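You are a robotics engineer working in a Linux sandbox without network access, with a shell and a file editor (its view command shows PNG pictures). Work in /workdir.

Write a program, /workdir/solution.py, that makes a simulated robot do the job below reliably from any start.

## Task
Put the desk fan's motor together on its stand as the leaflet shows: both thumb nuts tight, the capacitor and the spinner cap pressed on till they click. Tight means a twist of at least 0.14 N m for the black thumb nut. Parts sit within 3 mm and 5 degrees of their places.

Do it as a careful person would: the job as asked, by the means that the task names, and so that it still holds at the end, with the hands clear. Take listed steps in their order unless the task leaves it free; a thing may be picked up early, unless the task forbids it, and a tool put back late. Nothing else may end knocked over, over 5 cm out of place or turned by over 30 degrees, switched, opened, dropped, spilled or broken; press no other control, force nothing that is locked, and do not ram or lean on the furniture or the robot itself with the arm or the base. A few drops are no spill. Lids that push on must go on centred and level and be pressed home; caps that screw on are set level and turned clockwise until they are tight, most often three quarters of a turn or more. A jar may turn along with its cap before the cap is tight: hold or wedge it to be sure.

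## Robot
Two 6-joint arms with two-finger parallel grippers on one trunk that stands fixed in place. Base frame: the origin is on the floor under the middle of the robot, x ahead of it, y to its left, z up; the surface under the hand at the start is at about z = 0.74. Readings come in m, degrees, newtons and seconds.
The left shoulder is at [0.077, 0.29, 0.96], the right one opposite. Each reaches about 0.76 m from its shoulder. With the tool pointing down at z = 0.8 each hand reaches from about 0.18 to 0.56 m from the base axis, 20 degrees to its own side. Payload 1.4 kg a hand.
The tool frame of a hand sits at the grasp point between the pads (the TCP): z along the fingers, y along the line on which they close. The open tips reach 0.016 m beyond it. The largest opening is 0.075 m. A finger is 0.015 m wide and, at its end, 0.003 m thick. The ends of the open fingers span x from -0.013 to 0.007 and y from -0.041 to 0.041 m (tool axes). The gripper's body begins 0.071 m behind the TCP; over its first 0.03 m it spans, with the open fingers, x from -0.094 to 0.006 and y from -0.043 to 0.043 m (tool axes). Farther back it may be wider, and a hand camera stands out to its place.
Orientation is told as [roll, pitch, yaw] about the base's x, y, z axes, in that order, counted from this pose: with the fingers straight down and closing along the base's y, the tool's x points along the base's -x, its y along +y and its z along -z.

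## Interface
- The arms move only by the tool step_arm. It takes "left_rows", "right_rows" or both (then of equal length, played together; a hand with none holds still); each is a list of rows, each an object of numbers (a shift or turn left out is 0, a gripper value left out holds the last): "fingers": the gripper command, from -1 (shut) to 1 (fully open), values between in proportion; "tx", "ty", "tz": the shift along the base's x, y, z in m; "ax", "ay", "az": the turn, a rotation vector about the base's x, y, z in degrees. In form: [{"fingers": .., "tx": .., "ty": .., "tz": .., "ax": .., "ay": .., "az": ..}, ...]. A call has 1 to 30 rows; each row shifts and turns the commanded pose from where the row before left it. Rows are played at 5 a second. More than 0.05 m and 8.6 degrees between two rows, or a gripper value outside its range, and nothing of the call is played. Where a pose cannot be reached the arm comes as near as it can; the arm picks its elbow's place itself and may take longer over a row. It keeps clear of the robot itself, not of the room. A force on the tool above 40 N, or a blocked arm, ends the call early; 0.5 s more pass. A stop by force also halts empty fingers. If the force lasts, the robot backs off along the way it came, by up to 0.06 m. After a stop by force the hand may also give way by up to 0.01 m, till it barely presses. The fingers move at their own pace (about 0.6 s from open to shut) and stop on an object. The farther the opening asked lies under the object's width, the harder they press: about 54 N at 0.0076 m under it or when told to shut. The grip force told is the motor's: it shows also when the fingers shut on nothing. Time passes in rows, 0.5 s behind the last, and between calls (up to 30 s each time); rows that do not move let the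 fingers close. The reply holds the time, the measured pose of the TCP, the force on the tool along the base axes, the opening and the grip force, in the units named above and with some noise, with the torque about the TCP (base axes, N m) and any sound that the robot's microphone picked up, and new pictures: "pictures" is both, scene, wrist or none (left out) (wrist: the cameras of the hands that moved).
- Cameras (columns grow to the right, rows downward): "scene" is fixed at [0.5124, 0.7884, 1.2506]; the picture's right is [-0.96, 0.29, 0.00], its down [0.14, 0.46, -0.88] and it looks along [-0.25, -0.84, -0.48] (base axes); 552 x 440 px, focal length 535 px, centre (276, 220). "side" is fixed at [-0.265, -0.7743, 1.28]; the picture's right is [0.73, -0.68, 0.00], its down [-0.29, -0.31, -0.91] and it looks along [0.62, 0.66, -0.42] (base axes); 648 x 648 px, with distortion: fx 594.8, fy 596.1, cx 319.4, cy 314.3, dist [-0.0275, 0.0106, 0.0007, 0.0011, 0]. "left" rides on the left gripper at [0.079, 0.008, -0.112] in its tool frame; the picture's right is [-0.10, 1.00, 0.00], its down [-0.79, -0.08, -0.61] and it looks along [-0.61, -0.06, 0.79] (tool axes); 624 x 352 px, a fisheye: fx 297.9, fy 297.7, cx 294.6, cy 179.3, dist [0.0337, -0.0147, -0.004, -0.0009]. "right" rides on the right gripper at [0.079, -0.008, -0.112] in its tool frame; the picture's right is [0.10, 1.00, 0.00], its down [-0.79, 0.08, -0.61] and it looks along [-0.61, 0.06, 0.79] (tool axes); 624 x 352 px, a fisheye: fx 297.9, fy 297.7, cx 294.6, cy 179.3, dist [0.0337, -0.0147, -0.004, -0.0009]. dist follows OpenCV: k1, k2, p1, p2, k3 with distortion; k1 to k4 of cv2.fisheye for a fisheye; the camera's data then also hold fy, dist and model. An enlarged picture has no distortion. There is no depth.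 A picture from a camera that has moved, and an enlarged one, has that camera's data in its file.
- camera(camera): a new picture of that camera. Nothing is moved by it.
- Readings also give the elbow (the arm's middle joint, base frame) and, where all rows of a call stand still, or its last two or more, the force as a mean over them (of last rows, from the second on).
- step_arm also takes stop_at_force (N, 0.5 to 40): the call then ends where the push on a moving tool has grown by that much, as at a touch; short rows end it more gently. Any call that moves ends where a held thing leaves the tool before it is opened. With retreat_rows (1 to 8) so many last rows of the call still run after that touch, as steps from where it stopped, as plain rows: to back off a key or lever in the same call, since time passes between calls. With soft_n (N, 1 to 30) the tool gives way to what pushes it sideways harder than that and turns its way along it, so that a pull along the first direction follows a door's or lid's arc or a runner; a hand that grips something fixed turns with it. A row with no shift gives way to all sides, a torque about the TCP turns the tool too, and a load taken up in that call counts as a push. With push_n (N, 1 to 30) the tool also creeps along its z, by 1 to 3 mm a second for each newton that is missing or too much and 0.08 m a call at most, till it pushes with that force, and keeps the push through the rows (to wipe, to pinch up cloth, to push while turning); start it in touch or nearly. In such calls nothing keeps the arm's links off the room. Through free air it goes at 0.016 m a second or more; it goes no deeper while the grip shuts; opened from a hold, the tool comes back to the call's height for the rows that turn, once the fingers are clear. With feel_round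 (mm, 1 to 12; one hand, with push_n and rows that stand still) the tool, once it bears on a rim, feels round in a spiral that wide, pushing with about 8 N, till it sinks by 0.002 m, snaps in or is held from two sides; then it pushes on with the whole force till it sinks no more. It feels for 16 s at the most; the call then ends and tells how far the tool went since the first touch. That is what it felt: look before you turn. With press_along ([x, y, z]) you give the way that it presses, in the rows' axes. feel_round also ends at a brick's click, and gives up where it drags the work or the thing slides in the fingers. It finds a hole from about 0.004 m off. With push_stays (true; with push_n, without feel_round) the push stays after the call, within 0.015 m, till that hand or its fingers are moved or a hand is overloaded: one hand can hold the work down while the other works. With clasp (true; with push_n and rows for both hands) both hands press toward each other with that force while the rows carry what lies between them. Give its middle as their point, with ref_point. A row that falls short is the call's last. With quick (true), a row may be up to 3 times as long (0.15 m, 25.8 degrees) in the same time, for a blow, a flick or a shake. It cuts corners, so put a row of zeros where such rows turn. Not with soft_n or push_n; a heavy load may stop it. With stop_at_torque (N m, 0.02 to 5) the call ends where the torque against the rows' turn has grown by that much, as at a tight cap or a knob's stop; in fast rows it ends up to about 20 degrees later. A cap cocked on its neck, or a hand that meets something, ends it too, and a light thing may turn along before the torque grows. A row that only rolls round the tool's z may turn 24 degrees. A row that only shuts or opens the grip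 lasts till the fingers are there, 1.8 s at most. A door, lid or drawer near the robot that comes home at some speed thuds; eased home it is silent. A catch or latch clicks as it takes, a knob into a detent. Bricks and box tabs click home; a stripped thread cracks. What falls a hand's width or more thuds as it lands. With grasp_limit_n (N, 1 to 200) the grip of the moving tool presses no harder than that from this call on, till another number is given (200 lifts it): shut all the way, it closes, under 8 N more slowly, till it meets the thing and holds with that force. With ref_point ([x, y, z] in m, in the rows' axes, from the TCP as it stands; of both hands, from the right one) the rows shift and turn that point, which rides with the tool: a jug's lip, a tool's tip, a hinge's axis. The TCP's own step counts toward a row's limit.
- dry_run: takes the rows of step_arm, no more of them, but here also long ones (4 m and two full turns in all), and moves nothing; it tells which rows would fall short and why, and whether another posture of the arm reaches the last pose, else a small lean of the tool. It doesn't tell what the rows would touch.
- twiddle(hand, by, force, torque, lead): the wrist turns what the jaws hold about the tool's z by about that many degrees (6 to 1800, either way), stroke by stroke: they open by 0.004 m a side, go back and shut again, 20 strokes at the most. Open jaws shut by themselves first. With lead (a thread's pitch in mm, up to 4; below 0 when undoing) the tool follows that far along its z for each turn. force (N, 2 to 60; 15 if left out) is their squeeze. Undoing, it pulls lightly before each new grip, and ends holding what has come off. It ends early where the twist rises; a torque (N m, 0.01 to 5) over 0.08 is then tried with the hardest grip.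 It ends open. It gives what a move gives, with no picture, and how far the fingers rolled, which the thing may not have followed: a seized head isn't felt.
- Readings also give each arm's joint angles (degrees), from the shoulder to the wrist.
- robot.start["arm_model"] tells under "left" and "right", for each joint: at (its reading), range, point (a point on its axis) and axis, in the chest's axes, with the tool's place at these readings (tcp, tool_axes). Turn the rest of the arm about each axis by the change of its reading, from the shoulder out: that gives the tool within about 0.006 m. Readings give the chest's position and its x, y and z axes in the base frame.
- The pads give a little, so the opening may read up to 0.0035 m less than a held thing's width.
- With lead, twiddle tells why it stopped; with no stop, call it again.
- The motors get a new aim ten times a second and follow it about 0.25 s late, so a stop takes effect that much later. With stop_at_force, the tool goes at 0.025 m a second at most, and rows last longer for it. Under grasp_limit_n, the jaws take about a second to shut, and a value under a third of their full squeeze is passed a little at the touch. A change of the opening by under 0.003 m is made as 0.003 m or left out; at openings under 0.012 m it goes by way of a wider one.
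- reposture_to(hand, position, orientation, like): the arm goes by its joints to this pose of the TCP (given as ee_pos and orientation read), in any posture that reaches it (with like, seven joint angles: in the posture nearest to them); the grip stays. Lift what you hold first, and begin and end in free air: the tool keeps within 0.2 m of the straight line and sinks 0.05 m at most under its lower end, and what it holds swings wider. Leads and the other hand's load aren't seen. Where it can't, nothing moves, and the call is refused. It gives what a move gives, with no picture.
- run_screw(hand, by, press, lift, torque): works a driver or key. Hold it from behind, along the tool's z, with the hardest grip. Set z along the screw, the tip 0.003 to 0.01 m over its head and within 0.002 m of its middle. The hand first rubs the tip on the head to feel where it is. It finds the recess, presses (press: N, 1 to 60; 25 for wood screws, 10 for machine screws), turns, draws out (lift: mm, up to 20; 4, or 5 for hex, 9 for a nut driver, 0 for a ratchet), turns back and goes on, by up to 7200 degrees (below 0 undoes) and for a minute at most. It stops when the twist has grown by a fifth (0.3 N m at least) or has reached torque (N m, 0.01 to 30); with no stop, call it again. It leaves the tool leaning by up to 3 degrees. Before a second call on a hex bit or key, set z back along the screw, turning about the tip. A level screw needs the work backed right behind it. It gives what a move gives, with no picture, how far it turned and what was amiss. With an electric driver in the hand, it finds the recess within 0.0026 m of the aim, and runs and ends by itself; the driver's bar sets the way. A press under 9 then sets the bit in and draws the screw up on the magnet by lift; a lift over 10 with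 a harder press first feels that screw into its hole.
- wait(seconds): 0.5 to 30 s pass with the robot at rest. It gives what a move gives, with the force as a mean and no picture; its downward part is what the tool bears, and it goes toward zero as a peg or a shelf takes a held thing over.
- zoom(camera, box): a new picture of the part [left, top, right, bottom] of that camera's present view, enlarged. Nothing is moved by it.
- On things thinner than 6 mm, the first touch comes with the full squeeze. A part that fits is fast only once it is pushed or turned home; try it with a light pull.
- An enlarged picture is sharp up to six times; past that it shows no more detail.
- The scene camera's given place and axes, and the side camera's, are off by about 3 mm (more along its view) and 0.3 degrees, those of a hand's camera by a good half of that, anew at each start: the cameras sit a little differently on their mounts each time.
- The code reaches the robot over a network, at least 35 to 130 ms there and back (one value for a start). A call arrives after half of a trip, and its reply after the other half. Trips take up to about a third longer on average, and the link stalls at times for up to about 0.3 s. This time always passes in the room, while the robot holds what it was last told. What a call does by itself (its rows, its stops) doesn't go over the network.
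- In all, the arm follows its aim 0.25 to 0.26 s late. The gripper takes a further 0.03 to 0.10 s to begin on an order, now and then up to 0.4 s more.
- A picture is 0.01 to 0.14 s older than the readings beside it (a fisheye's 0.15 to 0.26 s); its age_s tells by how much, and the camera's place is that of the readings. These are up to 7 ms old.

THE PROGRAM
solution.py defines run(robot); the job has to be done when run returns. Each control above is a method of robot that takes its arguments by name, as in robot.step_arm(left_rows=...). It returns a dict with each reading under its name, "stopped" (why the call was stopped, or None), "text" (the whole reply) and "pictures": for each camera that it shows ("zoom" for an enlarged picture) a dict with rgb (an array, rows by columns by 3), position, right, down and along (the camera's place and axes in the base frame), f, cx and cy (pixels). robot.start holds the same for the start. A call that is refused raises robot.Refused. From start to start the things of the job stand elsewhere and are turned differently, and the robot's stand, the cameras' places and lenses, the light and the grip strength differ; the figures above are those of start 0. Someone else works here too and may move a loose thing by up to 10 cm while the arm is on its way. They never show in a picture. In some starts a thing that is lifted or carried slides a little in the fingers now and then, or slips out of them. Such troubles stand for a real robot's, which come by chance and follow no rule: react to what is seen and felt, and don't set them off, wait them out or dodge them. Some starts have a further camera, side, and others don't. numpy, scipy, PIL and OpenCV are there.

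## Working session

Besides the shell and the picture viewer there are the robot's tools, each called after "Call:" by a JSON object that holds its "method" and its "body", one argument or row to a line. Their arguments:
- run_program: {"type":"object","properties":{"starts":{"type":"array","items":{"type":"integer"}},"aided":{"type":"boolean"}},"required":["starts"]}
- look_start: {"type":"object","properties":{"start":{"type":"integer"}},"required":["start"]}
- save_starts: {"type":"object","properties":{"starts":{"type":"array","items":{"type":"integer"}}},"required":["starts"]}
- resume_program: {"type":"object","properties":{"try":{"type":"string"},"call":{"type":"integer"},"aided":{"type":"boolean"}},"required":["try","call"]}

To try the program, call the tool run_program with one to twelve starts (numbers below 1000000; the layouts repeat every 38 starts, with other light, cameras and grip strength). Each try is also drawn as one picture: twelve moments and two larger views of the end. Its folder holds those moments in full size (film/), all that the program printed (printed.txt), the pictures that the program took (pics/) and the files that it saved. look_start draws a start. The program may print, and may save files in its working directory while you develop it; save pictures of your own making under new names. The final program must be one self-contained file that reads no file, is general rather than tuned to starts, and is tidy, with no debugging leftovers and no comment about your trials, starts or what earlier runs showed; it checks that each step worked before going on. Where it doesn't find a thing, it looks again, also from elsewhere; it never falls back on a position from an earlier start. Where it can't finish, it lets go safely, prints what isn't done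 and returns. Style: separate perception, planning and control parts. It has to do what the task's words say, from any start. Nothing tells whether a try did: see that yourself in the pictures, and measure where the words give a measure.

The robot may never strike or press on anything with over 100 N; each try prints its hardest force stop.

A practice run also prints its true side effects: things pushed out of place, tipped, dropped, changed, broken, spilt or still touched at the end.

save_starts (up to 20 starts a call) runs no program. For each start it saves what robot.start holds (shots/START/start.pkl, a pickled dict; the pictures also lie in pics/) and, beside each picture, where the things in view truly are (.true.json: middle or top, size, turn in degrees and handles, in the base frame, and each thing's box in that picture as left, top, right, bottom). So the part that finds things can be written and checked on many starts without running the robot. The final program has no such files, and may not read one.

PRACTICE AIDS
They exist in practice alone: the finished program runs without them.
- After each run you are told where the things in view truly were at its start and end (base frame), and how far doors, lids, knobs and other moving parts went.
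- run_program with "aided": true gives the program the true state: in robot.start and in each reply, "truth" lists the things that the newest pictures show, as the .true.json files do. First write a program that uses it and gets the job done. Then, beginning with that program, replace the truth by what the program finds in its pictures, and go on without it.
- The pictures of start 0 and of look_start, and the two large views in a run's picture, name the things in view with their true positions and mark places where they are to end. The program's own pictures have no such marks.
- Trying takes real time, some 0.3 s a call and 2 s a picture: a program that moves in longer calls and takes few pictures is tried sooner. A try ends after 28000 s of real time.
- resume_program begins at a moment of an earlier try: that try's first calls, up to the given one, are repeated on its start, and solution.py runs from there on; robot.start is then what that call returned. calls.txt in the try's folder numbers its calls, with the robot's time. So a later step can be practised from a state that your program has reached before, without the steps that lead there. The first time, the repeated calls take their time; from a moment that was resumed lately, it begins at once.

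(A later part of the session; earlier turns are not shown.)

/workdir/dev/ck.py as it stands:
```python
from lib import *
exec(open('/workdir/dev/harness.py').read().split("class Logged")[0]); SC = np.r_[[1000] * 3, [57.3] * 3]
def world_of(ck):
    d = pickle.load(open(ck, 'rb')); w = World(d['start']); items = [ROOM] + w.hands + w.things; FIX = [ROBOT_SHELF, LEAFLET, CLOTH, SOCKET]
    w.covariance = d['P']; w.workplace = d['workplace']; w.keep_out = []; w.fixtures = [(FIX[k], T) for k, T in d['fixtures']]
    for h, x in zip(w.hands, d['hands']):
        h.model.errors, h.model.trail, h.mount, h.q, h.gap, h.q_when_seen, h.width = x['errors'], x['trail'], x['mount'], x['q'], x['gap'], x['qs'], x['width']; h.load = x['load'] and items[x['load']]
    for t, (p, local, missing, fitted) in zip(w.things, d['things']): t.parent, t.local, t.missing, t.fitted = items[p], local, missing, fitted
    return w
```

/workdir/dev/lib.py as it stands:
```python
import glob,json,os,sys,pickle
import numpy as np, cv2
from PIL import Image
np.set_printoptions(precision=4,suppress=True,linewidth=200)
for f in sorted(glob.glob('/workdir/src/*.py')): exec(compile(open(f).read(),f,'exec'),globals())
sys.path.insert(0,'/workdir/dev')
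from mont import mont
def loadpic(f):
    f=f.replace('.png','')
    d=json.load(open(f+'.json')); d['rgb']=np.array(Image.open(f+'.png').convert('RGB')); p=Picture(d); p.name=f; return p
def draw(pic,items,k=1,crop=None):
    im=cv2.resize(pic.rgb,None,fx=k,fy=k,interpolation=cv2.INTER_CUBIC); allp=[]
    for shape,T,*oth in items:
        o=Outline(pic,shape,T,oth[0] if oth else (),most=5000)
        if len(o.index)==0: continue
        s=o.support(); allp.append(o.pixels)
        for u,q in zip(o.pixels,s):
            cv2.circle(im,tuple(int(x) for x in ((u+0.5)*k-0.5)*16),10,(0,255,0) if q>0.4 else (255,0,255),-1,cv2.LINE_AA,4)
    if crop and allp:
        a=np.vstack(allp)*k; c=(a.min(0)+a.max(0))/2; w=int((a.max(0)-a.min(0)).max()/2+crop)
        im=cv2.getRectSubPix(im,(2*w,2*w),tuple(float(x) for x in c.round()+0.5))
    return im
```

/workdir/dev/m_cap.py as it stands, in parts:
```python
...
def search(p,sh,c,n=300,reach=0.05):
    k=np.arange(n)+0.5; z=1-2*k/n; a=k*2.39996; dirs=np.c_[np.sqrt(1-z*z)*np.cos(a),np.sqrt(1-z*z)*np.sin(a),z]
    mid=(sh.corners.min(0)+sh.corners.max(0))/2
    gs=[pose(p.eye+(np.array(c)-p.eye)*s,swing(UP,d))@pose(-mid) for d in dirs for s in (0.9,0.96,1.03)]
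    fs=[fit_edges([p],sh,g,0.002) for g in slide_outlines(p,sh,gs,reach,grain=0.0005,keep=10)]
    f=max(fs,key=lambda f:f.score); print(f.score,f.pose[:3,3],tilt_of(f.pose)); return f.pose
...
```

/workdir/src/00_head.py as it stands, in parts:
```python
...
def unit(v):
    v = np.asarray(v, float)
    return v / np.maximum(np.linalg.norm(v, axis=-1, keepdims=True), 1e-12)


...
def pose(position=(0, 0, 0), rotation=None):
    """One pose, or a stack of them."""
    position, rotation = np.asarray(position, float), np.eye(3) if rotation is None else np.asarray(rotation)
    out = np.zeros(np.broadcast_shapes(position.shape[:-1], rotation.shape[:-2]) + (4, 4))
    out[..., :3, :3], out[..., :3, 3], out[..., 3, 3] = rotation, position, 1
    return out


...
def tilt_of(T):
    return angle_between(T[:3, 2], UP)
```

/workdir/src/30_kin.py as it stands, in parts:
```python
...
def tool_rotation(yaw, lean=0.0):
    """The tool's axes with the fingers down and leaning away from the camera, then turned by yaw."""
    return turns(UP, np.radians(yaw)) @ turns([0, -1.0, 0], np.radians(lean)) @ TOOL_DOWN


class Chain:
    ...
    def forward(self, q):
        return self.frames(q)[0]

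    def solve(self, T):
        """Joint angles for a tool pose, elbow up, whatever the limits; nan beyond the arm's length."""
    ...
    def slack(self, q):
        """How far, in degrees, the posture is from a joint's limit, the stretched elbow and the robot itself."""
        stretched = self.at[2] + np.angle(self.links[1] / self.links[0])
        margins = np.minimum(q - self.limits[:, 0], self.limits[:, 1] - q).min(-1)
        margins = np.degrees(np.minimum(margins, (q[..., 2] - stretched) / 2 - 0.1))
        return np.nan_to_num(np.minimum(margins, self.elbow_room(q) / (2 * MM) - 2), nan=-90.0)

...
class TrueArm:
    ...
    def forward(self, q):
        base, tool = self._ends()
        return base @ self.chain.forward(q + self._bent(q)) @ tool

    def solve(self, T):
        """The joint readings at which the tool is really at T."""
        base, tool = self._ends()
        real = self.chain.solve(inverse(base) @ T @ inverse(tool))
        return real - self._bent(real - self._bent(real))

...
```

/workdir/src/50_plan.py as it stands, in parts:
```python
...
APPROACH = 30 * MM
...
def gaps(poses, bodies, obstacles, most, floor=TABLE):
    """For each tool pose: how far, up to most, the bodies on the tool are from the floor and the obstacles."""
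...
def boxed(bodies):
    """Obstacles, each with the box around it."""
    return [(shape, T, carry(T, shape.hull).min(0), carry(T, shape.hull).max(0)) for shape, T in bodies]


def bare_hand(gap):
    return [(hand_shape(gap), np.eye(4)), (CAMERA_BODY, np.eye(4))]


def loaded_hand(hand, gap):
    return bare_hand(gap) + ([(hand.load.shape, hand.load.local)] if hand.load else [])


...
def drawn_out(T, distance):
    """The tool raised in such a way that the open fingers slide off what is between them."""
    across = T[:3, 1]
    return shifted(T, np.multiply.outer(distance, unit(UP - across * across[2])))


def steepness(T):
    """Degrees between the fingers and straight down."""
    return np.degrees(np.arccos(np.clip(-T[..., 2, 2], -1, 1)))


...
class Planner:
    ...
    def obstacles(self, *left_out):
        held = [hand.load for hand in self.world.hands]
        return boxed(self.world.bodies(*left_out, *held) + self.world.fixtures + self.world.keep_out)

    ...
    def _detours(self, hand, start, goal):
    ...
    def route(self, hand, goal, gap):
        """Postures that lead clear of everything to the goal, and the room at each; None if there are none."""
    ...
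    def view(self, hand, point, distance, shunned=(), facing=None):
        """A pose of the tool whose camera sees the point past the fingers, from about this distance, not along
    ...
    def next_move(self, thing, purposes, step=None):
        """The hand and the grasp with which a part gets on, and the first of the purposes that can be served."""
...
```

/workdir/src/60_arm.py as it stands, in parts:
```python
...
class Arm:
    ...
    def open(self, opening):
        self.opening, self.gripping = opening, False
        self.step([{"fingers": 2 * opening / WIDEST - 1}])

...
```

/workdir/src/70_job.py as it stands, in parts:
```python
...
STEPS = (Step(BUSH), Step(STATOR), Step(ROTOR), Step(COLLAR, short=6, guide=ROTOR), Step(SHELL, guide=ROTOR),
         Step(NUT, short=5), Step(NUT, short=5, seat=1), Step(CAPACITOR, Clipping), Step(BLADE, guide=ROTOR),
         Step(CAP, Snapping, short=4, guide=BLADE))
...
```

```bash
cd /workdir && cat > dev/t_route.py <<'EOF'
from ck import *
import sys
for run in ('041_start437','041_start424'):
    w = world_of('/workdir/runs/%s/ck_0.pkl' % run); P = Planner(w); bush = w.parts[0]
    print(run, bush.centre, tilt_of(bush.pose), [h.gap for h in w.hands])
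    hand = w.hands[0]; other = w.hands[1]
    other.q = other.model.solve(pose((0.27, -0.44, 0.97), tool_rotation(-20)))
    ax = bush.pose[:3, 2]; sights = []
    for k in range(2):
        T = P.view(hand, bush.centre, 0.2, sights + [ax, -ax]); hand.q = hand.model.solve(T); sights.append(unit(bush.centre - (hand.pose @ hand.mount)[:3, 3]))
        for rep in range(3):
            mv = P.next_move(bush, ["seat", "on its foot", "seat at a slant", "on its side", "as it is"], STEPS[0])
            g = mv[1]; goal = hand.model.solve(drawn_out(g.pose, APPROACH))
            for gap in (hand.gap, g.opening):
                r = P.route(hand, goal, gap)
                bodies = loaded_hand(hand, gap); obs = P.obstacles() + boxed(other.bodies())
                print(k, mv[2], 'steep %.0f' % steepness(g.pose), 'gap %.0f' % (gap * 1000), 'route', r is not None, 'end room', gaps(hand.model.forward(np.array([hand.q, goal])), bodies, obs, 0.03) * 1000, 'slack', hand.chain.slack(goal), np.degrees(goal).round(), np.degrees(hand.q).round())
            if r is None:
                for vias in list(P._detours(hand, hand.q, goal))[:13]:
                    stops = [hand.q] + vias + [goal]
                    path = np.vstack([hand.q] + [np.linspace(a, b, 2 + int(np.abs(b - a).max() / np.radians(2.5)))[1:] for a, b in zip(stops, stops[1:])])
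                    poses = hand.model.forward(path)
                    print('   ', len(vias), 'slack %.1f' % hand.chain.slack(path).min(), 'top %.3f' % poses[:, 2, 3].max(), 'room', (gaps(poses, bodies, obs, 0.03) * 1000).round()[::-1][:24])
                break
EOF
OMP_NUM_THREADS=1 python3 dev/t_route.py 2>&1 | cut -c1-220
```

```text
041_start437 [0.55 0.28 0.75] 90.08676934368593 [0.074, 0.0751]
0 on its side steep 25 gap 74 route True end room [15.08 -0.1 ] slack 31.884458322827193 [ 3. 44. 89. 20. 93.  8.] [ 13.  52.  58.  67.  99. -92.]
0 on its side steep 25 gap 26 route True end room [30.   2.3] slack 31.884458322827193 [ 3. 44. 89. 20. 93.  8.] [ 13.  52.  58.  67.  99. -92.]
0 on its side steep 25 gap 74 route True end room [15.08 -0.1 ] slack 31.884458322827193 [ 3. 44. 89. 20. 93.  8.] [ 13.  52.  58.  67.  99. -92.]
0 on its side steep 25 gap 26 route True end room [30.   2.3] slack 31.884458322827193 [ 3. 44. 89. 20. 93.  8.] [ 13.  52.  58.  67.  99. -92.]
0 on its side steep 25 gap 74 route True end room [15.08 -0.1 ] slack 31.884458322827193 [ 3. 44. 89. 20. 93.  8.] [ 13.  52.  58.  67.  99. -92.]
0 on its side steep 25 gap 26 route True end room [30.   2.3] slack 31.884458322827193 [ 3. 44. 89. 20. 93.  8.] [ 13.  52.  58.  67.  99. -92.]
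1 on its side steep 25 gap 74 route True end room [24.88 -0.1 ] slack 31.884458322827193 [ 3. 44. 89. 20. 93.  8.] [  1.  44.  80.  36.  80. -27.]
1 on its side steep 25 gap 26 route True end room [22.03  2.3 ] slack 31.884458322827193 [ 3. 44. 89. 20. 93.  8.] [  1.  44.  80.  36.  80. -27.]
1 on its side steep 25 gap 74 route True end room [24.88 -0.1 ] slack 31.884458322827193 [ 3. 44. 89. 20. 93.  8.] [  1.  44.  80.  36.  80. -27.]
1 on its side steep 25 gap 26 route True end room [22.03  2.3 ] slack 31.884458322827193 [ 3. 44. 89. 20. 93.  8.] [  1.  44.  80.  36.  80. -27.]
1 on its side steep 25 gap 74 route True end room [24.88 -0.1 ] slack 31.884458322827193 [ 3. 44. 89. 20. 93.  8.] [  1.  44.  80.  36.  80. -27.]
1 on its side steep 25 gap 26 route True end room [22.03  2.3 ] slack 31.884458322827193 [ 3. 44. 89. 20. 93.  8.] [  1.  44.  80.  36.  80. -27.]
041_start424 [0.52 0.29 0.75] 90.10511589078067 [0.075, 0.0738]
0 on its side steep 20 gap 75 route False end room [17.26  3.52] slack 31.12335401458174 [-0. 45. 87. 32. 91.  3.] [ -1.  42.  75.  57.  87. -14.]
0 on its side steep 20 gap 26 route True end room [16.66 10.37] slack 31.12335401458174 [-0. 45. 87. 32. 91.  3.] [ -1.  42.  75.  57.  87. -14.]
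0 on its side steep 20 gap 75 route False end room [17.26  3.52] slack 31.12335401458174 [-0. 45. 87. 32. 91.  3.] [ -1.  42.  75.  57.  87. -14.]
0 on its side steep 20 gap 26 route True end room [16.66 10.37] slack 31.12335401458174 [-0. 45. 87. 32. 91.  3.] [ -1.  42.  75.  57.  87. -14.]
0 on its side steep 20 gap 75 route True end room [17.26  3.52] slack 31.12335401458174 [-0. 45. 87. 32. 91.  3.] [ -1.  42.  75.  57.  87. -14.]
0 on its side steep 20 gap 26 route True end room [16.66 10.37] slack 31.12335401458174 [-0. 45. 87. 32. 91.  3.] [ -1.  42.  75.  57.  87. -14.]
1 on its side steep 20 gap 75 route True end room [21.36  3.52] slack 31.12335401458174 [-0. 45. 87. 32. 91.  3.] [ -5.  46.  69.  70.  89. 102.]
1 on its side steep 20 gap 26 route True end room [27.39 10.37] slack 31.12335401458174 [-0. 45. 87. 32. 91.  3.] [ -5.  46.  69.  70.  89. 102.]
1 on its side steep 20 gap 75 route True end room [21.36  3.52] slack 31.12335401458174 [-0. 45. 87. 32. 91.  3.] [ -5.  46.  69.  70.  89. 102.]
1 on its side steep 20 gap 26 route True end room [27.39 10.37] slack 31.12335401458174 [-0. 45. 87. 32. 91.  3.] [ -5.  46.  69.  70.  89. 102.]
1 on its side steep 20 gap 75 route True end room [21.36  3.52] slack 31.12335401458174 [-0. 45. 87. 32. 91.  3.] [ -5.  46.  69.  70.  89. 102.]
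1 on its side steep 20 gap 26 route True end room [27.39 10.37] slack 31.12335401458174 [-0. 45. 87. 32. 91.  3.] [ -5.  46.  69.  70.  89. 102.]
```

```bash
cd /workdir && cat > dev/t_route2.py <<'EOF'
from ck import *
for run in ('041_start437','041_start424'):
    w = world_of('/workdir/runs/%s/ck_0.pkl' % run); P = Planner(w); bush = w.parts[0]
    hand = w.hands[0]
    mv = P.next_move(bush, ["seat", "on its foot", "seat at a slant", "on its side", "as it is"], STEPS[0]); g = mv[1]
    print(run, mv[2], g.pose[:3, :].round(3))
    ds = np.arange(0, 0.07, 0.005); poses = drawn_out(g.pose, ds)
    for t in w.things:
        r = gaps(poses, bare_hand(g.opening), boxed([(t.shape, t.pose)]), 0.03, 0.0)
        if r.min() < 0.02: print('  ', t.kind.name, (t.centre * 1000).round(), (r * 1000).round(1))
EOF
OMP_NUM_THREADS=1 python3 dev/t_route2.py 2>&1 | cut -c1-220
for s in 432 433 435 436; do echo "== $s"; n=$(grep -n "something is in the way" runs/041_start$s/dev.txt | head -1 | cut -d: -f1); sed -n "$((n-32)),$((n))p" runs/041_start$s/dev.txt | grep -v " step " | cut -c1-190 | awk '/>take/{p=1} p'; done
```

```text
041_start437 on its side [[-0.9  -0.08  0.42  0.54]
 [-0.07  1.    0.03  0.28]
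 [-0.42 -0.   -0.91  0.76]]
   small board [398. 326. 744.] [ 3.6  5.4  7.  11.  16.  21.  26.  30.  30.  30.  30.  30.  30.  30.  30. ]
   bush [549. 279. 746.] [ 6.4  6.5  7.3  8.7 10.9 14.8 18.5 23.3 28.2 30.  30.  30.  30.  30.  30. ]
   rotor [493. 327. 805.] [ 1.4  1.4  1.4  1.4  1.4  1.8  2.3  3.1  4.7  6.7  8.8 10.9 14.3 17.4 19.5]
041_start424 on its side [[-0.94 -0.04  0.34  0.52]
 [-0.04  1.    0.01  0.29]
 [-0.34 -0.   -0.94  0.76]]
   small board [372. 317. 744.] [ 8.7  9.8 10.8 12.5 15.9 20.9 25.9 30.  30.  30.  30.  30.  30.  30.  30. ]
   bush [519. 286. 748.] [ 6.4  6.4  6.8  8.2 10.1 13.5 17.1 21.8 26.5 30.  30.  30.  30.  30.  30. ]
   rotor [466. 315. 806.] [ 5.1  6.8  8.5 10.2 11.9 13.6 15.3 17.  18.8 19.8 21.8 23.9 25.6 27.3 29. ]
== 432
[143 305] >take left collar Reach(steep 5 w 14 open 26 at [294.64 145.76 759.99]) 50
[145 312] match collar score 0.88 share 0.94 inn [-0.23 -1.72 -1.03 -0.14  0.1   2.69] sd [ 0.79  0.76  0.61  0.28  0.28 18.94] chi 3 t 1.1
[146 315]      glide [ -1.43  -3.14 -11.55] -> [-0.12  1.78 -0.73  0.02 -0.01 -0.14] lag [ 0.38  0.71  0.06  0.01 -0.25  0.52] 
[147 316]      glide [  0.11  -1.78 -17.27] -> [-0.06  1.9   3.72  0.03  0.01 -0.15] lag [ 0.48  1.51  0.2  -0.96  0.    0.64] 0.0
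[148 317]      glide [ 0.06 -1.9  -3.72] -> [ 0.27  1.85  3.72  0.3   0.25 -0.14] lag [ 0.41  1.06 -0.07 -0.59 -0.05  0.55] 
[149 318]      glide [-0.27 -1.85 -3.72] -> [ 0.17  1.85  3.61  0.29  0.25 -0.04] lag [ 0.42  1.07  0.58 -0.6  -0.3   0.48] 
[149 318] RECOVER Blocked('something is in the way') take < lift < fetch < mount < persist
== 433
[55 144] >take left bush Reach(steep 35 w 14 open 26 at [477.89 277.3  756.94]) 50
[57 153] match bush score 0.66 share 1.00 inn [-0.56  0.05  0.13 -1.42 50.68 -0.03] sd [ 1.35  1.    1.23  0.63 19.06  0.55] chi 2 t 0.9
[58 155]      glide [ 1.38 -0.67  0.79] -> [-0.98 -0.62 -0.51 -0.14  0.51  0.03] lag [ 0.15  0.41 -0.19 -0.26 -0.24  0.18] 
[59 155] match bush score 0.59 share 1.00 inn [ -0.24  -0.61   0.51  -0.35 -30.53   0.57] sd [ 0.45  0.39  0.96  0.45 17.71  0.38] chi 4 t 0.9
[60 157]      glide [-0.43  0.04  0.92] -> [-4.29 -1.5  -4.84 -0.06  1.47 -0.33] lag [-0.31 -0.99  0.61 -0.52 -0.54 -0.12] 
[61 157] match bush score 0.90 share 1.00 inn [  0.59   0.68   1.25  -0.02 -10.48   0.01] sd [ 0.43  0.38  0.85  0.4  16.02  0.32] chi 5 t 0.7
[62 159]      glide [ 6.02  2.09 -6.33] -> [ 4.11  1.83  3.69  0.3  -0.68 -0.08] lag [-0.14  0.75  0.05 -0.51 -0.38  0.35] 
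[63 161]      glide [ -4.32  -1.84 -21.69] -> [-3.24 -0.78  1.61 -0.18  0.13  0.06] lag [-0.05  1.29 -0.8   0.13 -0.14  0.26] 0.0
[64 162]      glide [ 3.24  0.78 -1.61] -> [-3.01 -0.67  1.7  -0.27  0.61  0.09] lag [ 0.07  0.9  -0.74 -0.26  0.37 -0.02] 
[65 163]      glide [ 3.01  0.67 -1.7 ] -> [-2.71 -0.63  1.4  -0.27  0.45  0.02] lag [ 0.03  0.87 -0.75 -0.47  0.4   0.05] 
[65 163] RECOVER Blocked('something is in the way') take < lift < fetch < mount < persist
== 435
[858 1413] >take left capacitor Reach(steep 55 w 36 open 48 at [355.54 165.63 756.97]) 50
[860 1426] match capacitor score 0.84 share 1.00 inn [ 1.15  1.61 -1.54 -3.76  1.74  0.04] sd [0.86 0.78 0.64 0.28 0.32 0.32] chi 81 t 0.3
[861 1427]      glide [  3.28   3.35 -14.97] -> [-1.38 -0.36 -0.25  0.51  0.2  -0.17] lag [-0.46  0.83 -0.42 -0.05 -0.59 -0.5 ] 
[862 1429]      glide [  1.36   0.37 -17.75] -> [-1.88  0.65  3.49  0.43  0.32 -0.13] lag [-0.34  1.45 -0.14 -1.02 -0.69 -0.29] 0.0
[863 1430]      glide [ 1.88 -0.65 -3.49] -> [-2.    0.77  3.53  0.51  0.6  -0.11] lag [-0.34  1.08 -0.24 -0.5  -0.63 -0.31] 
[864 1431]      glide [ 2.   -0.77 -3.53] -> [-1.66  0.68  3.    0.48  0.49 -0.07] lag [-0.33  1.09  0.33 -0.51 -0.62 -0.37] 
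[864 1431] RECOVER Blocked('something is in the way') take < lift < fetch < mount < persist
== 436
[169 349] >take left rotor Reach(steep 0 w 8 open 20 at [563.39 319.36 818.7 ]) 50
[171 362] match rotor score 0.77 share 1.00 inn [ 1.93  0.03 -1.16  0.24 -0.36 -0.63] sd [ 1.02  0.93  0.78  0.25  0.26 19.03] chi 7 t 1.3
[172 365]      glide [ -0.45   0.64 -11.48] -> [ 2.23 -0.26  7.06 -0.16 -0.59 -0.35] lag [ 0.02 -0.4   0.74 -0.61  0.38  0.49] 
[173 367]      glide [ -2.29   0.27 -25.06] -> [-2.17  0.52 -4.93  0.09  0.85  0.19] lag [-0.04 -0.13  0.75 -0.69  0.24  0.04] 0.0
[174 368]      glide [ 2.17 -0.52  4.93] -> [-1.37  0.19 -4.89 -0.01  0.67 -0.15] lag [ 0.05 -1.07  0.59 -0.41  0.04 -0.05] 
[175 369]      glide [ 1.37 -0.19  4.89] -> [-1.5   0.15 -4.38 -0.04  0.57  0.11] lag [-0.02 -1.08  0.42 -0.3   0.05  0.12] 
[175 369] RECOVER Blocked('something is in the way') take < lift < fetch < mount < persist
```

```bash
cd /workdir && cat > dev/lags.py <<'EOF'
import re,glob,sys,numpy as np
np.set_printoptions(precision=2,suppress=True,linewidth=200)
for f in sorted(glob.glob('runs/04[1]_start*/dev.txt')+glob.glob('runs/038_start*/dev.txt')):
    L=[];E=[];side='l'
    for l in open(f):
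        m=re.search(r' step ([lr]) ',l)
        if m: side=m.group(1)
        m=re.search(r'glide \[(.*?)\] -> \[(.*?)\] lag \[(.*?)\] ?(.*)',l)
        if m and not m.group(4).strip() and side=='l':
            L.append(np.array(m.group(3).split(),float)); E.append(np.array(m.group(2).split(),float))
    L=np.array(L);E=np.array(E); e=np.linalg.norm(E[:,:3],axis=1)
    print(f[5:17],len(L),'j2 +',np.percentile(L[L[:,1]>0,1],[50,90]),'-',np.percentile(-L[L[:,1]<0,1],[50,90]),'j3 +',np.percentile(L[L[:,2]>0,2],[50,90]),'-',np.percentile(-L[L[:,2]<0,2],[50,90]),'miss',np.percentile(e,[50,90,98]))
EOF
python3 dev/lags.py; cat src/65_seat.py
```

```text
038_start380 64 j2 + [0.63 0.83] - [0.72 0.99] j3 + [0.36 0.67] - [0.3  0.74] miss [1.46 3.07 3.78]
038_start381 79 j2 + [0.6  0.86] - [0.76 0.96] j3 + [0.26 0.7 ] - [0.34 0.63] miss [1.67 3.02 4.7 ]
038_start382 71 j2 + [0.67 0.9 ] - [0.68 1.02] j3 + [0.32 0.62] - [0.4  0.75] miss [1.71 3.05 4.31]
038_start383 97 j2 + [0.74 1.01] - [0.84 1.05] j3 + [0.21 0.68] - [0.31 0.71] miss [1.93 3.99 8.63]
038_start387 67 j2 + [0.66 0.8 ] - [0.73 1.  ] j3 + [0.45 0.7 ] - [0.3  0.63] miss [1.52 4.14 5.81]
038_start388 68 j2 + [0.66 0.89] - [0.75 0.92] j3 + [0.28 0.53] - [0.36 0.61] miss [1.28 2.29 3.61]
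038_start389 68 j2 + [0.63 0.76] - [0.72 1.  ] j3 + [0.24 0.48] - [0.36 0.7 ] miss [1.71 3.54 5.42]
038_start391 64 j2 + [0.61 0.94] - [0.78 0.98] j3 + [0.41 0.64] - [0.21 0.57] miss [1.49 3.19 4.19]
038_start403 61 j2 + [0.61 1.01] - [0.64 1.01] j3 + [0.41 0.64] - [0.27 0.73] miss [1.45 3.62 6.63]
038_start408 89 j2 + [0.63 0.98] - [0.79 1.06] j3 + [0.19 0.6 ] - [0.2 0.6] miss [2.06 3.85 6.88]
038_start409 67 j2 + [0.68 0.93] - [0.78 1.18] j3 + [0.26 0.56] - [0.32 0.64] miss [1.49 3.28 5.18]
038_start416 49 j2 + [0.68 0.9 ] - [0.77 1.02] j3 + [0.19 0.42] - [0.32 0.64] miss [1.2  2.96 3.9 ]
041_start423 98 j2 + [0.59 0.78] - [0.64 0.96] j3 + [0.28 0.47] - [0.38 0.56] miss [1.39 2.99 4.71]
041_start424 88 j2 + [0.61 0.84] - [0.74 1.04] j3 + [0.23 0.73] - [0.4  0.62] miss [1.71 3.48 4.45]
041_start428 75 j2 + [0.69 0.93] - [0.72 1.05] j3 + [0.28 0.55] - [0.33 0.7 ] miss [ 1.69  5.42 20.16]
041_start430 76 j2 + [0.62 0.78] - [0.67 0.89] j3 + [0.29 0.66] - [0.35 0.59] miss [1.22 2.74 4.17]
041_start431 43 j2 + [0.68 0.98] - [0.72 0.99] j3 + [0.17 0.6 ] - [0.33 0.7 ] miss [1.65 4.13 5.93]
041_start432 73 j2 + [0.68 0.84] - [0.66 0.98] j3 + [0.53 0.74] - [0.41 0.75] miss [1.87 4.16 5.34]
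041_start433 94 j2 + [0.62 0.8 ] - [0.76 1.03] j3 + [0.42 0.78] - [0.35 0.74] miss [1.62 3.99 6.73]
041_start434 80 j2 + [0.58 0.84] - [0.74 1.05] j3 + [0.4  0.76] - [0.38 0.77] miss [2.09 4.64 8.19]
041_start435 90 j2 + [0.69 0.97] - [0.68 0.99] j3 + [0.3  0.59] - [0.38 0.66] miss [1.56 3.34 5.26]
041_start436 94 j2 + [0.66 0.89] - [0.78 1.08] j3 + [0.38 0.69] - [0.35 0.65] miss [1.56 5.   9.4 ]
041_start437 63 j2 + [0.69 0.94] - [0.83 1.15] j3 + [0.34 0.47] - [0.27 0.63] miss [ 1.27  3.66 12.04]
041_start442 73 j2 + [0.63 0.86] - [0.68 0.94] j3 + [0.22 0.54] - [0.32 0.49] miss [1.47 2.55 4.32]
class Seating:
    """Brings the part in a hand down to its seat on the stand, or to so far short of it."""

    STIRS_ON_THE_MOUTH = ((4.4 * MM, 0, 0.9), (5 * MM, 3, 1.5))
    STIRS_FARTHER_IN = ((1.5 * MM, 4, 0.9), (4 * MM, 1, 1.2))

    def __init__(self, arm, eyes, placed, short, guide):
        """placed is the part's pose on the stand; the guide is the part, if any, onto which it goes first."""
        self.arm, self.eyes, self.placed, self.short, self.guide = arm, eyes, placed, short, guide
        self.world, self.stand, self.hand, self.thing = eyes.world, eyes.world.stand, arm.hand, arm.hand.load
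        self.mouth = self.thing.kind.mouth

    def goal(self, height):
        """The tool's pose with the part at this height over its seat."""
        T = raised(self.placed, height)
        if self.guide:
            origin, axis = self.guide.local[:3, 3], self.guide.local[:3, 2]
            level = carry(self.guide.local, self.guide.shape.hull)[:, 2].max()
            aside = (origin + axis * (level - origin[2]) / axis[2]) * (1, 1, 0)
            T = shifted(T, aside * np.clip(2 * height / self.mouth - 0.5, 0, 1))
        return self.stand.pose @ T @ inverse(self.thing.local)

    def offset(self):
        """Of the part's middle from its place, in the stand's axes."""
        return carry(inverse(self.stand.pose), self.thing.centre) - carry(self.placed, self.thing.kind.middle)

    def height(self):
        return self.offset()[2]

    def look(self):
        self.eyes.watch_load(self.hand)
        self.eyes.watch_stand(self.hand)
        if self.guide:
            self.world.loosen(self.guide, doubt_of(0.3 * MM, 0.7, 3))
            self.eyes.measure(self.hand, self.guide)

    def stir(self, widest, rocking, push):
        """Rubs the part on what it has met, in a spiral, rocking it by so many degrees. Tells whether it sank."""
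        height, steps = self.height() - 0.5 * MM, np.arange(27)
        T, pivot = self.goal(height), carry(self.stand.pose @ raised(self.placed, height), self.thing.kind.middle)
        spiral = np.linspace(0.2, 1, 27) * widest * np.exp(1j * (0.8 * steps + self.eyes.random.uniform(0, 7)))
        cone = np.radians(rocking) * np.minimum(np.minimum(steps + 1, 26 - steps) / 3, 1) * np.exp(0.55j * steps)
        poses = [shifted(turned_about(T, pivot, turn((lean.real, lean.imag, 0))), (shift.real, shift.imag, 0))
                 for shift, lean in zip(spiral, cone)]
        postures, last = self.hand.model.solve(np.array(poses)), self.arm.postures(raised(T, -1.5 * MM))
        self.arm.play([*postures[self.hand.chain.slack(postures) > 0], last], push=push)
        return self.height() < max(height - MM, self.short + 2 * MM)

    def sink(self):
        """Lowers the part as far as it is to go; tells whether it got there."""
        while self.height() > self.short + 2 * MM:
            before = self.height()
            step = (4 if before > self.mouth - 4 * MM else 14) * MM
            target = max(min(before - step, self.mouth - 2.5 * MM), self.short - MM)
            self.arm.glide(self.goal(target), 6 * MM, push=1.0)
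            if self.height() > max(target + 0.25 * (before - target - 5 * MM), self.short) + 2 * MM:
                stirs = self.STIRS_ON_THE_MOUTH if self.height() > self.mouth - 4 * MM else self.STIRS_FARTHER_IN
                if not any(self.stir(*stir) for stir in stirs):
                    return False
        return True

    def enter(self, attempt):
        """Goes in from just over the mouth; tells whether the part is home."""
        self.arm.glide(self.goal(self.mouth + 3 * MM), 6 * MM)
        self.arm.settle(self.goal(self.mouth + 3 * MM), 1.0 * MM, self.thing.local[:3, 3], 0.4)
        return self.sink()

    def run(self):
        """Tells whether the part has gone on."""
        self.arm.travel(self.goal(self.mouth + 14 * MM))
        for attempt in range(6):
            self.look()
            way_back = self.goal(self.mouth + 8 * MM)
            if self.arm.planner.strain(self.hand, way_back, 0.5) == np.inf:
                raise Blocked("the way back would be out of reach")
            if self.enter(attempt):
                return True
            self.arm.glide(way_back, 6 * MM, push=0.0)
        return False


class Snapping(Seating):
    """Sets a part on and presses it till it clicks."""

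    def press(self):
        q = self.arm.postures(self.goal(self.height()))
        self.arm.heard = ""
        for newtons in (6, 11, 15, 19, 23, 27, 32):
            self.arm.press(q, newtons)
            if "snap" in self.arm.heard or "click" in self.arm.heard:
                return True
        self.arm.relax()
        return False

    def enter(self, attempt):
        return super().enter(attempt) and self.press()


class Clipping(Snapping):
    """Tips the capacitor into its clip, one corner first, draws it against two walls and sets it upright there."""

    DOWN = ((10, 2, 2, 1, 1), (8, 2, 2, 1, 1), (6, 2, 2, 1, 1))
    UPRIGHT = ((6.5, 0, 0, 1, 1), (6.5, -2, -2, 1, 1), (6, -2, -2, 1, 1), (6, -2, -2, 1, 0.6), (6, -2, -2, 1, 0.3),
               (6, -2, -1.5, 1, 0), (5, -2, -1, 0.7, 0), (5, -2, -1, 0.4, 0), (4, -2, -1, 0.2, 0), (4, -1.5, -1, 0, 0))

    def tipped(self, corner, steps):
        """The tool's poses for steps of height, x and y (mm) and the shares of the leans toward x and y."""
        (sx, sy), axes, poses = corner, self.stand.pose[:3, :3], []
        for height, x, y, lean_x, lean_y in steps:
            foot = carry(self.stand.pose, self.placed[:3, 3] + height * MM * UP)
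            lean = turn(axes @ np.radians([5 * sy * lean_y, -10 * sx * lean_x, 0]))
            poses.append(shifted(turned_about(self.goal(height * MM), foot, lean), axes @ (sx * x, sy * y, 0) * MM))
        return np.array(poses)

    def corners(self):
        """The corners of the clip into which the hand has room to tip the capacitor; the best first."""
        planner, costs = self.arm.planner, {}
        for corner in itertools.product((1, -1), repeat=2):
            poses = self.tipped(corner, self.DOWN + self.UPRIGHT)
            room = gaps(poses, bare_hand(self.hand.gap), planner.obstacles(), 5 * MM).min()
            costs[corner] = planner.strain(self.hand, poses).max() / 10 - room / MM
        enough = max(min(costs.values()) + 0.5, 0)
        return [corner for corner in sorted(costs, key=costs.get) if costs[corner] < min(enough, 3)]

    def enter(self, attempt):
        arm, corners = self.arm, self.corners()
        if not corners:
            raise Unsure("there is no room for the hand at the clip")
        corner = corners[attempt % len(corners)]
        over = self.tipped(corner, [(13, 2, 2, 1, 1)])[0]
        arm.glide(over, 4 * MM)
        arm.settle(over, 1.2 * MM, self.thing.local[:3, 3], 0.4)
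        arm.play(arm.postures(self.tipped(corner, self.DOWN)), push=0.8)
        pull = self.stand.pose[:3, :3] @ (-1.2 * corner[0], -1.0 * corner[1], -1.5)
        arm.play(arm.postures(self.tipped(corner, self.UPRIGHT)), push=pull)
        arm.glide(self.goal(2 * MM), 3 * MM, push=2.5)
        caught = np.linalg.norm(self.offset()[:2]) < (3.5 + 0.2 * attempt) * MM
        return caught and self.height() < (5.5 + 0.4 * attempt) * MM and self.press()


class Screwing:
    """Runs a thumb nut down its stud with light strokes, and then tightens it with a firm grip."""

    OPENING, PITCH, START = 28 * MM, 0.8 * MM, 5 * MM
    SLIP, ENOUGH, TIGHT = 0.085, 0.19, 0.24

    def __init__(self, arm, eyes, nut, seat, first, degrees):
        """A stroke begins at the tool's pose first, on the stand, and turns by these degrees."""
        self.arm, self.eyes, self.nut, self.seat, self.first, self.degrees = arm, eyes, nut, seat, first, degrees
        self.world, self.hand = eyes.world, arm.hand

    def height(self):
        return (self.nut.local - self.seat)[2, 3]

    def arc(self, step):
        """The tool's poses along a stroke, about so many degrees apart."""
        rotations = turns(UP, -np.radians(np.linspace(0, self.degrees, 1 + round(self.degrees / step))))
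        return self.world.stand.pose @ raised(turned_about(self.first, self.seat[:3, 3], rotations), self.height())

    def look(self):
        self.eyes.watch_stand(self.hand)
        self.world.loosen(self.nut, doubt_of((0.1 * MM, 0.1 * MM, 0.7 * MM), 0.5))
        return self.eyes.measure(self.hand, self.nut)

    def grip(self, newtons):
        self.arm.shut(newtons)
        if not NUT.widths[0] - 5 * MM < self.hand.gap < NUT.widths[0] + 3 * MM:
            raise Setback("the fingers have missed the nut")

    def go_back(self, arc):
        self.arm.open(self.OPENING)
        self.arm.play(self.arm.postures(arc[-2::-1]), quick=True)

    def run_down(self, depth):
        """Turns the nut by so much of its thread, or till it is down and the fingers slip on it, which it tells."""
        advance = self.PITCH * self.degrees / 360
        for _ in range(int(np.ceil(depth / advance))):
            self.grip(15)
            self.arm.play(self.arm.postures(self.arc(12)[1:]), push=0.7, quick=True)
            slipping = self.arm.moment[2] > self.SLIP
            self.nut.local = raised(self.nut.local, -np.clip(self.height(), 0, advance))
            self.go_back(self.arc(15))
            if slipping:
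                return True
        return False

    def tighten(self):
        """Turns by small steps till the nut bears the torque; gives the greatest one that it has borne."""
        arm, most = self.arm, 0.0
        for stroke in range(5):
            self.grip(200)
            arc = self.arc(6)
            for k in range(1, len(arc) - stroke % 3):
                arm.glide(arc[k], push=0.3)
                wound_up = STIFFNESS[5] * (abs(arm.aim[5] - self.hand.q[5]) - 2 * STICKING[5])
                most = max(most, min(arm.moment[2], wound_up))
                if most >= self.TIGHT:
                    break
            arm.relax()
            if most >= (self.TIGHT if stroke < 2 else self.ENOUGH):
                break
            self.go_back(arc[:k + 1])
        arm.open(self.OPENING)
        return most

    def run(self):
        """Tells whether the nut is tight."""
        arm = self.arm
        arm.travel(raised(self.arc(15)[0], APPROACH), self.OPENING)
        self.look()
        arm.glide(self.arc(15)[0], 6 * MM)
        for _ in range(8):
            arm.settle(self.arc(15)[0], 1.0 * MM)
            depth = self.height()
            if (self.run_down(min(depth, 1.6 * MM)) or depth < 1.6 * MM) and self.tighten() >= self.ENOUGH:
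                return True
            self.look()
        return False
```

```bash
cd /workdir && grep -n "the arm was stopped" runs/041_start*/dev.txt runs/038_start*/dev.txt runs/040*/dev.txt | cut -c1-170; for f in $(grep -l "the arm was stopped" runs/041_start*/dev.txt runs/038_start*/dev.txt); do for n in $(grep -n "the arm was stopped" $f | cut -d: -f1); do echo "== $f"; sed -n "$((n-3)),$((n-1))p" $f | cut -c1-420; done; done
```

```text
runs/041_start424/dev.txt:1037:[475 900] RECOVER Blocked('the arm was stopped') _send < play < run_down < run < screw < mount < persist
runs/041_start432/dev.txt:1101:[516 1013] RECOVER Blocked('the arm was stopped') _send < play < travel < run < insert < mount < persist
runs/041_start435/dev.txt:1742:[849 1400] RECOVER Blocked('the arm was stopped') _send < play < travel < run < insert < mount < persist
runs/041_start436/dev.txt:668:[258 537] RECOVER Blocked('the arm was stopped') _send < play < glide < rise < lift < fetch < mount < persist
runs/038_start382/dev.txt:478:[184 412] RECOVER Blocked('the arm was stopped') _send < play < glide < rise < fetch < mount < persist
runs/038_start409/dev.txt:1007:[493 991] RECOVER Blocked('the arm was stopped') _send < play < run_down < run < screw < mount < persist
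== runs/041_start424/dev.txt
[473 895]    step r 11 {'quick': True} [376.2  47.9 837.1] F [3.7, 3.5, 0.2] M [-0.03, -0.01, -0.04] g 27.9  
[474 897]    step r 1 {'grasp_limit_n': 15} [376.   48.3 837.3] F [1.2, 0.5, -0.2] M [-0.05, 0.02, -0.01] g 18.0  
[475 900]    step r 13 {'quick': True} [395.5  43.7 834.3] F [0.2, -1.3, 0.5] M [-0.02, -0.06, 0.0] g 0.0 stopped in row 13 (right hand): the held thing left the tool; the commanded pose is now the measured one ['stopped in row 13 (right hand): the held thing left the tool; the commanded pose is now the measured one']
== runs/041_start432/dev.txt
[515 1006] >release left 0.036 Goal
[515 1006] <release Reach(steep 2 w 36 open 42 at [327.42 -46.72 783.5 ]) cpu 0.1
[516 1013]    step l 19  [315.6 -35.8 806.5] F [0.2, -0.4, 0.0] M [-0.01, 0.01, 0.02] g 0.0 stopped in row 19 (left hand): the held thing left the tool; the commanded pose is now the measured one ['stopped in row 19 (left hand): the held thing left the tool; the commanded pose is now the measured one']
== runs/041_start435/dev.txt
[848 1396] >release left 0.014 Goal
[848 1396] <release Reach(steep 0 w 14 open 20 at [346.7   86.48 780.61]) cpu 0.0
[849 1400]    step l 15  [354.5  74.2 804.2] F [0.5, 0.1, -0.1] M [-0.03, 0.01, -0.03] g 0.0 stopped in row 12 (left hand): the held thing left the tool; the commanded pose is now the measured one ['stopped in row 12 (left hand): the held thing left the tool; the commanded pose is now the measured one']
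== runs/041_start436/dev.txt
[257 534] <take right cpu 2.4
[257 534] >rise
[258 537]    step r 4  [ 337.4 -307.8  800.6] F [0.2, 0.1, -0.1] M [-0.02, 0.04, -0.01] g 0.0 stopped in row 4 (right hand): the held thing left the tool; the commanded pose is now the measured one ['stopped in row 4 (right hand): the held thing left the tool; the commanded pose is now the measured one']
== runs/038_start382/dev.txt
[183 410] <take right cpu 2.9
[183 410] >rise
[184 412]    step r 4  [ 297.7 -393.7  796.8] F [0.3, 0.3, 0.7] M [0.03, 0.0, -0.03] g 0.0 stopped in row 4 (right hand): the held thing left the tool; the commanded pose is now the measured one ['stopped in row 4 (right hand): the held thing left the tool; the commanded pose is now the measured one']
== runs/038_start409/dev.txt
[491 986]    step l 11 {'quick': True} [402.9  75.3 826.1] F [-1.3, 2.0, 0.4] M [-0.05, 0.03, 0.01] g 27.8  
[492 987]    step l 1 {'grasp_limit_n': 15} [402.3  76.  826. ] F [-1.9, 1.6, 0.6] M [-0.06, 0.09, -0.03] g 18.2  
[493 991]    step l 13 {'quick': True} [407.3  63.8 835. ] F [0.0, -0.5, -1.2] M [-0.08, 0.02, -0.01] g 0.3 stopped in row 13 (left hand): the held thing left the tool; the commanded pose is now the measured one ['stopped in row 13 (left hand): the held thing left the tool; the commanded pose is now the measured one']
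```

```bash
cd /workdir && for s in 432 435; do grep FAULT runs/041_start$s/dev.txt | cut -c1-120 | grep -v RECOVER; done; sed -n '1088,1135p' runs/041_start432/dev.txt | grep -v "match \(small\|large\)" | cut -c1-170; grep -l "left the tool" runs/0[23]*_start*/dev.txt | while read f; do grep -B40 "left the tool" $f | grep -E "MOUNT|>take|>rise|>insert|>run|left the tool" | tail -3 | cut -c1-110 | tr '\n' '|'; echo " $f"; done
```

```text
[122 279] FAULT drop rotor
[185 393] FAULT drop shell
[235 502] FAULT drop thumb nut
[568 1118] FAULT stand [ 65.04 -20.33   0.  ]
[89 207] FAULT drop stator
[195 397] FAULT drop shell
[468 832] FAULT stand [-14.08  34.35   0.  ]
[994 1688] FAULT drop spinner cap
[512 1002]    step l 2  [391. 191. 779.] F [-0.1, 0.2, 0.9] M [0.05, 0.0, 0.06] g 47.9  
[512 1002]      glide [-1.48  0.18 -1.12] -> [ 0.71 -0.33  1.07 -0.08  0.03 -0.1 ] lag [ 0.   -0.01  0.69 -0.43 -0.19 -0.18] 
[513 1004]    step l 1 {'grasp_limit_n': 50} [391.2 190.8 778.6] F [0.1, 0.4, 0.1] M [0.01, -0.03, -0.02] g 35.0  
[513 1004] <take left cpu 1.0
[513 1004] >rise
[514 1006]    step l 4  [392.1 191.4 806.9] F [-0.2, 0.3, -1.9] M [-0.05, -0.02, 0.01] g 35.0  
[514 1006]      glide [ 0.  0. 30.] -> [ 0.68 -0.39 -1.59 -0.1  -0.29 -0.13] lag [ 0.06 -0.82 -0.65  0.62  0.    0.07] 
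[514 1006] <rise None cpu 0.1
[515 1006] match capacitor score 0.85 share 0.95 inn [-0.11  0.01 -0.69 -0.02  1.43 -0.35] sd [1.31 0.76 1.   1.78 2.77 1.53] chi 1 t 0.4
[515 1006] >insert left Step
[515 1006] >release left 0.036 Goal
[515 1006] <release Reach(steep 2 w 36 open 42 at [327.42 -46.72 783.5 ]) cpu 0.1
[516 1013]    step l 19  [315.6 -35.8 806.5] F [0.2, -0.4, 0.0] M [-0.01, 0.01, 0.02] g 0.0 stopped in row 19 (left hand): the held thing left the tool; the commanded pos
[516 1013] RECOVER Blocked('the arm was stopped') _send < play < travel < run < insert < mount < persist
[517 1014]    step l 2  [315.7 -35.7 806.4] F [-0.4, -0.6, -0.2] M [0.02, -0.02, 0.02] g 0.0  
[518 1015]    step l 1  [316.5 -37.1 806.9] F [-0.1, 0.1, 0.3] M [0.0, -0.02, 0.0] g 47.6  
[518 1015] >rise 0.015
[519 1017]    step l 3  [316.7 -37.9 821. ] F [0.0, 1.2, -1.9] M [-0.05, -0.04, -0.02] g 47.6  
[519 1017]      glide [-0.13  0.02 15.  ] -> [ 0.3  -1.04 -0.96  0.13  0.18  0.  ] lag [-0.   -0.77 -0.41  0.18  0.   -0.  ] 
[519 1017] <rise None cpu 0.2
[519 1017] MOUNT 7 capacitor
[519 1017] >inspect capacitor
[519 1017] >find capacitor
[519 1017] >gaze [325.93 -44.47 740.  ] 0.28 ()
[520 1022]    step l 20  [257.  435.1 971.2] F [2.4, -0.4, 1.2] M [-0.02, 0.02, 0.0] g 47.6  
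[521 1026]    step r 19  [314.5 -48.1 890.5] F [-1.7, -2.6, 0.1] M [0.01, 0.01, -0.04] g 67.7  
[521 1026] <gaze right cpu 0.8
[522 1026] match stand score 0.60 share 0.53 inn [ 2.77 -1.4   0.18 -0.19 -0.32 -0.15] sd [0.92 0.97 0.47 0.15 0.14 0.2 ] chi 11 t 0.2
[522 1026] sightings capacitor [('0.63', [329.0, -44.0])]
[523 1026] identify capacitor score 0.80 share 0.93 tilt 1 [329.   -45.56 769.35] t 5.2
[523 1026] FOUND capacitor [329.   -45.56 769.35] tilt 1 []
[523 1026] <find None cpu 7.6
[523 1026] >gaze [329.   -45.56 769.35] 0.2 () () [ 18.51  -0.75 999.83]
[524 1035]    step r 3  [315.4 -47.  880.4] F [-3.4, -4.1, 0.2] M [0.03, 0.05, -0.01] g 67.7  
[524 1035] <gaze right cpu 0.4
[525 1035] identify capacitor score 0.82 share 1.00 tilt 19 [329.32 -45.17 772.98] t 5.4
[525 1035] FOUND capacitor [329.32 -45.17 772.98] tilt 19 []
[525 1035] >read_label Picture capacitor
[525 1035] <read_label True cpu 0.1
[526 1035] match stand score 0.65 share 0.46 inn [ 0.34  0.42  0.18 -0.06 -0.03  0.  ] sd [0.46 0.5  0.38 0.11 0.1  0.15] chi 1 t 0.2
[526 1035] >gaze [329.03 -45.23 772.98] 0.2 ([ -88.33  177.99 -980.06]) ([  14.75 -326.41  945.11] [ -14.75  326.41 -945.11]) None
[527 1045]    step r 14  [302.6 -64.9 843. ] F [1.6, 2.8, 0.5] M [-0.02, 0.0, 0.04] g 67.7  
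[527 1045] <gaze right cpu 0.3
[528 1045] identify capacitor score 0.94 share 0.92 tilt 12 [328.96 -45.71 770.13] t 5.4
[528 1045] FOUND capacitor [328.96 -45.71 770.13] tilt 12 []
[528 1045] >read_label Picture capacitor
[563 1046] MOUNT 5 thumb nut|[566 1048] >run|[577 1071]    step r 7 {'quick': True} [476.8 -36.4 830. ] F [0.7, 0.1, 0.6] M [-0.08, 0.02, 0.03] g 0.0 stopp| runs/035_start28/dev.txt
[138 301] >take right stator Reach(steep 10 w 62 open 74 at [ 236.21 -223.89  774.96]) 50|[143 319] >rise|[144 321]    step r 4  [ 256.3 -212.7  810.6] F [-0.1, 1.0, -0.6] M [-0.01, -0.01, -0.06] g 0.0 stopped in row| runs/037_start0/dev.txt
[103 243] >take right stator Reach(steep 25 w 62 open 74 at [ 418.3  -304.08  775.78]) 50|[109 258] >rise|[110 260]    step r 4  [ 431.1 -311.4  815.9] F [0.1, 0.6, -2.4] M [-0.01, -0.02, -0.02] g 0.0 stopped in row | runs/037_start28/dev.txt
[177 388] >take right shell Reach(steep 9 w 62 open 74 at [ 302.89 -397.12  767.44]) 50|[183 410] >rise|[184 412]    step r 4  [ 297.7 -393.7  796.8] F [0.3, 0.3, 0.7] M [0.03, 0.0, -0.03] g 0.0 stopped in row 4 (r| runs/038_start382/dev.txt
[493 991]    step l 13 {'quick': True} [407.3  63.8 835. ] F [0.0, -0.5, -1.2] M [-0.08, 0.02, -0.01] g 0.3 st| runs/038_start409/dev.txt
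```

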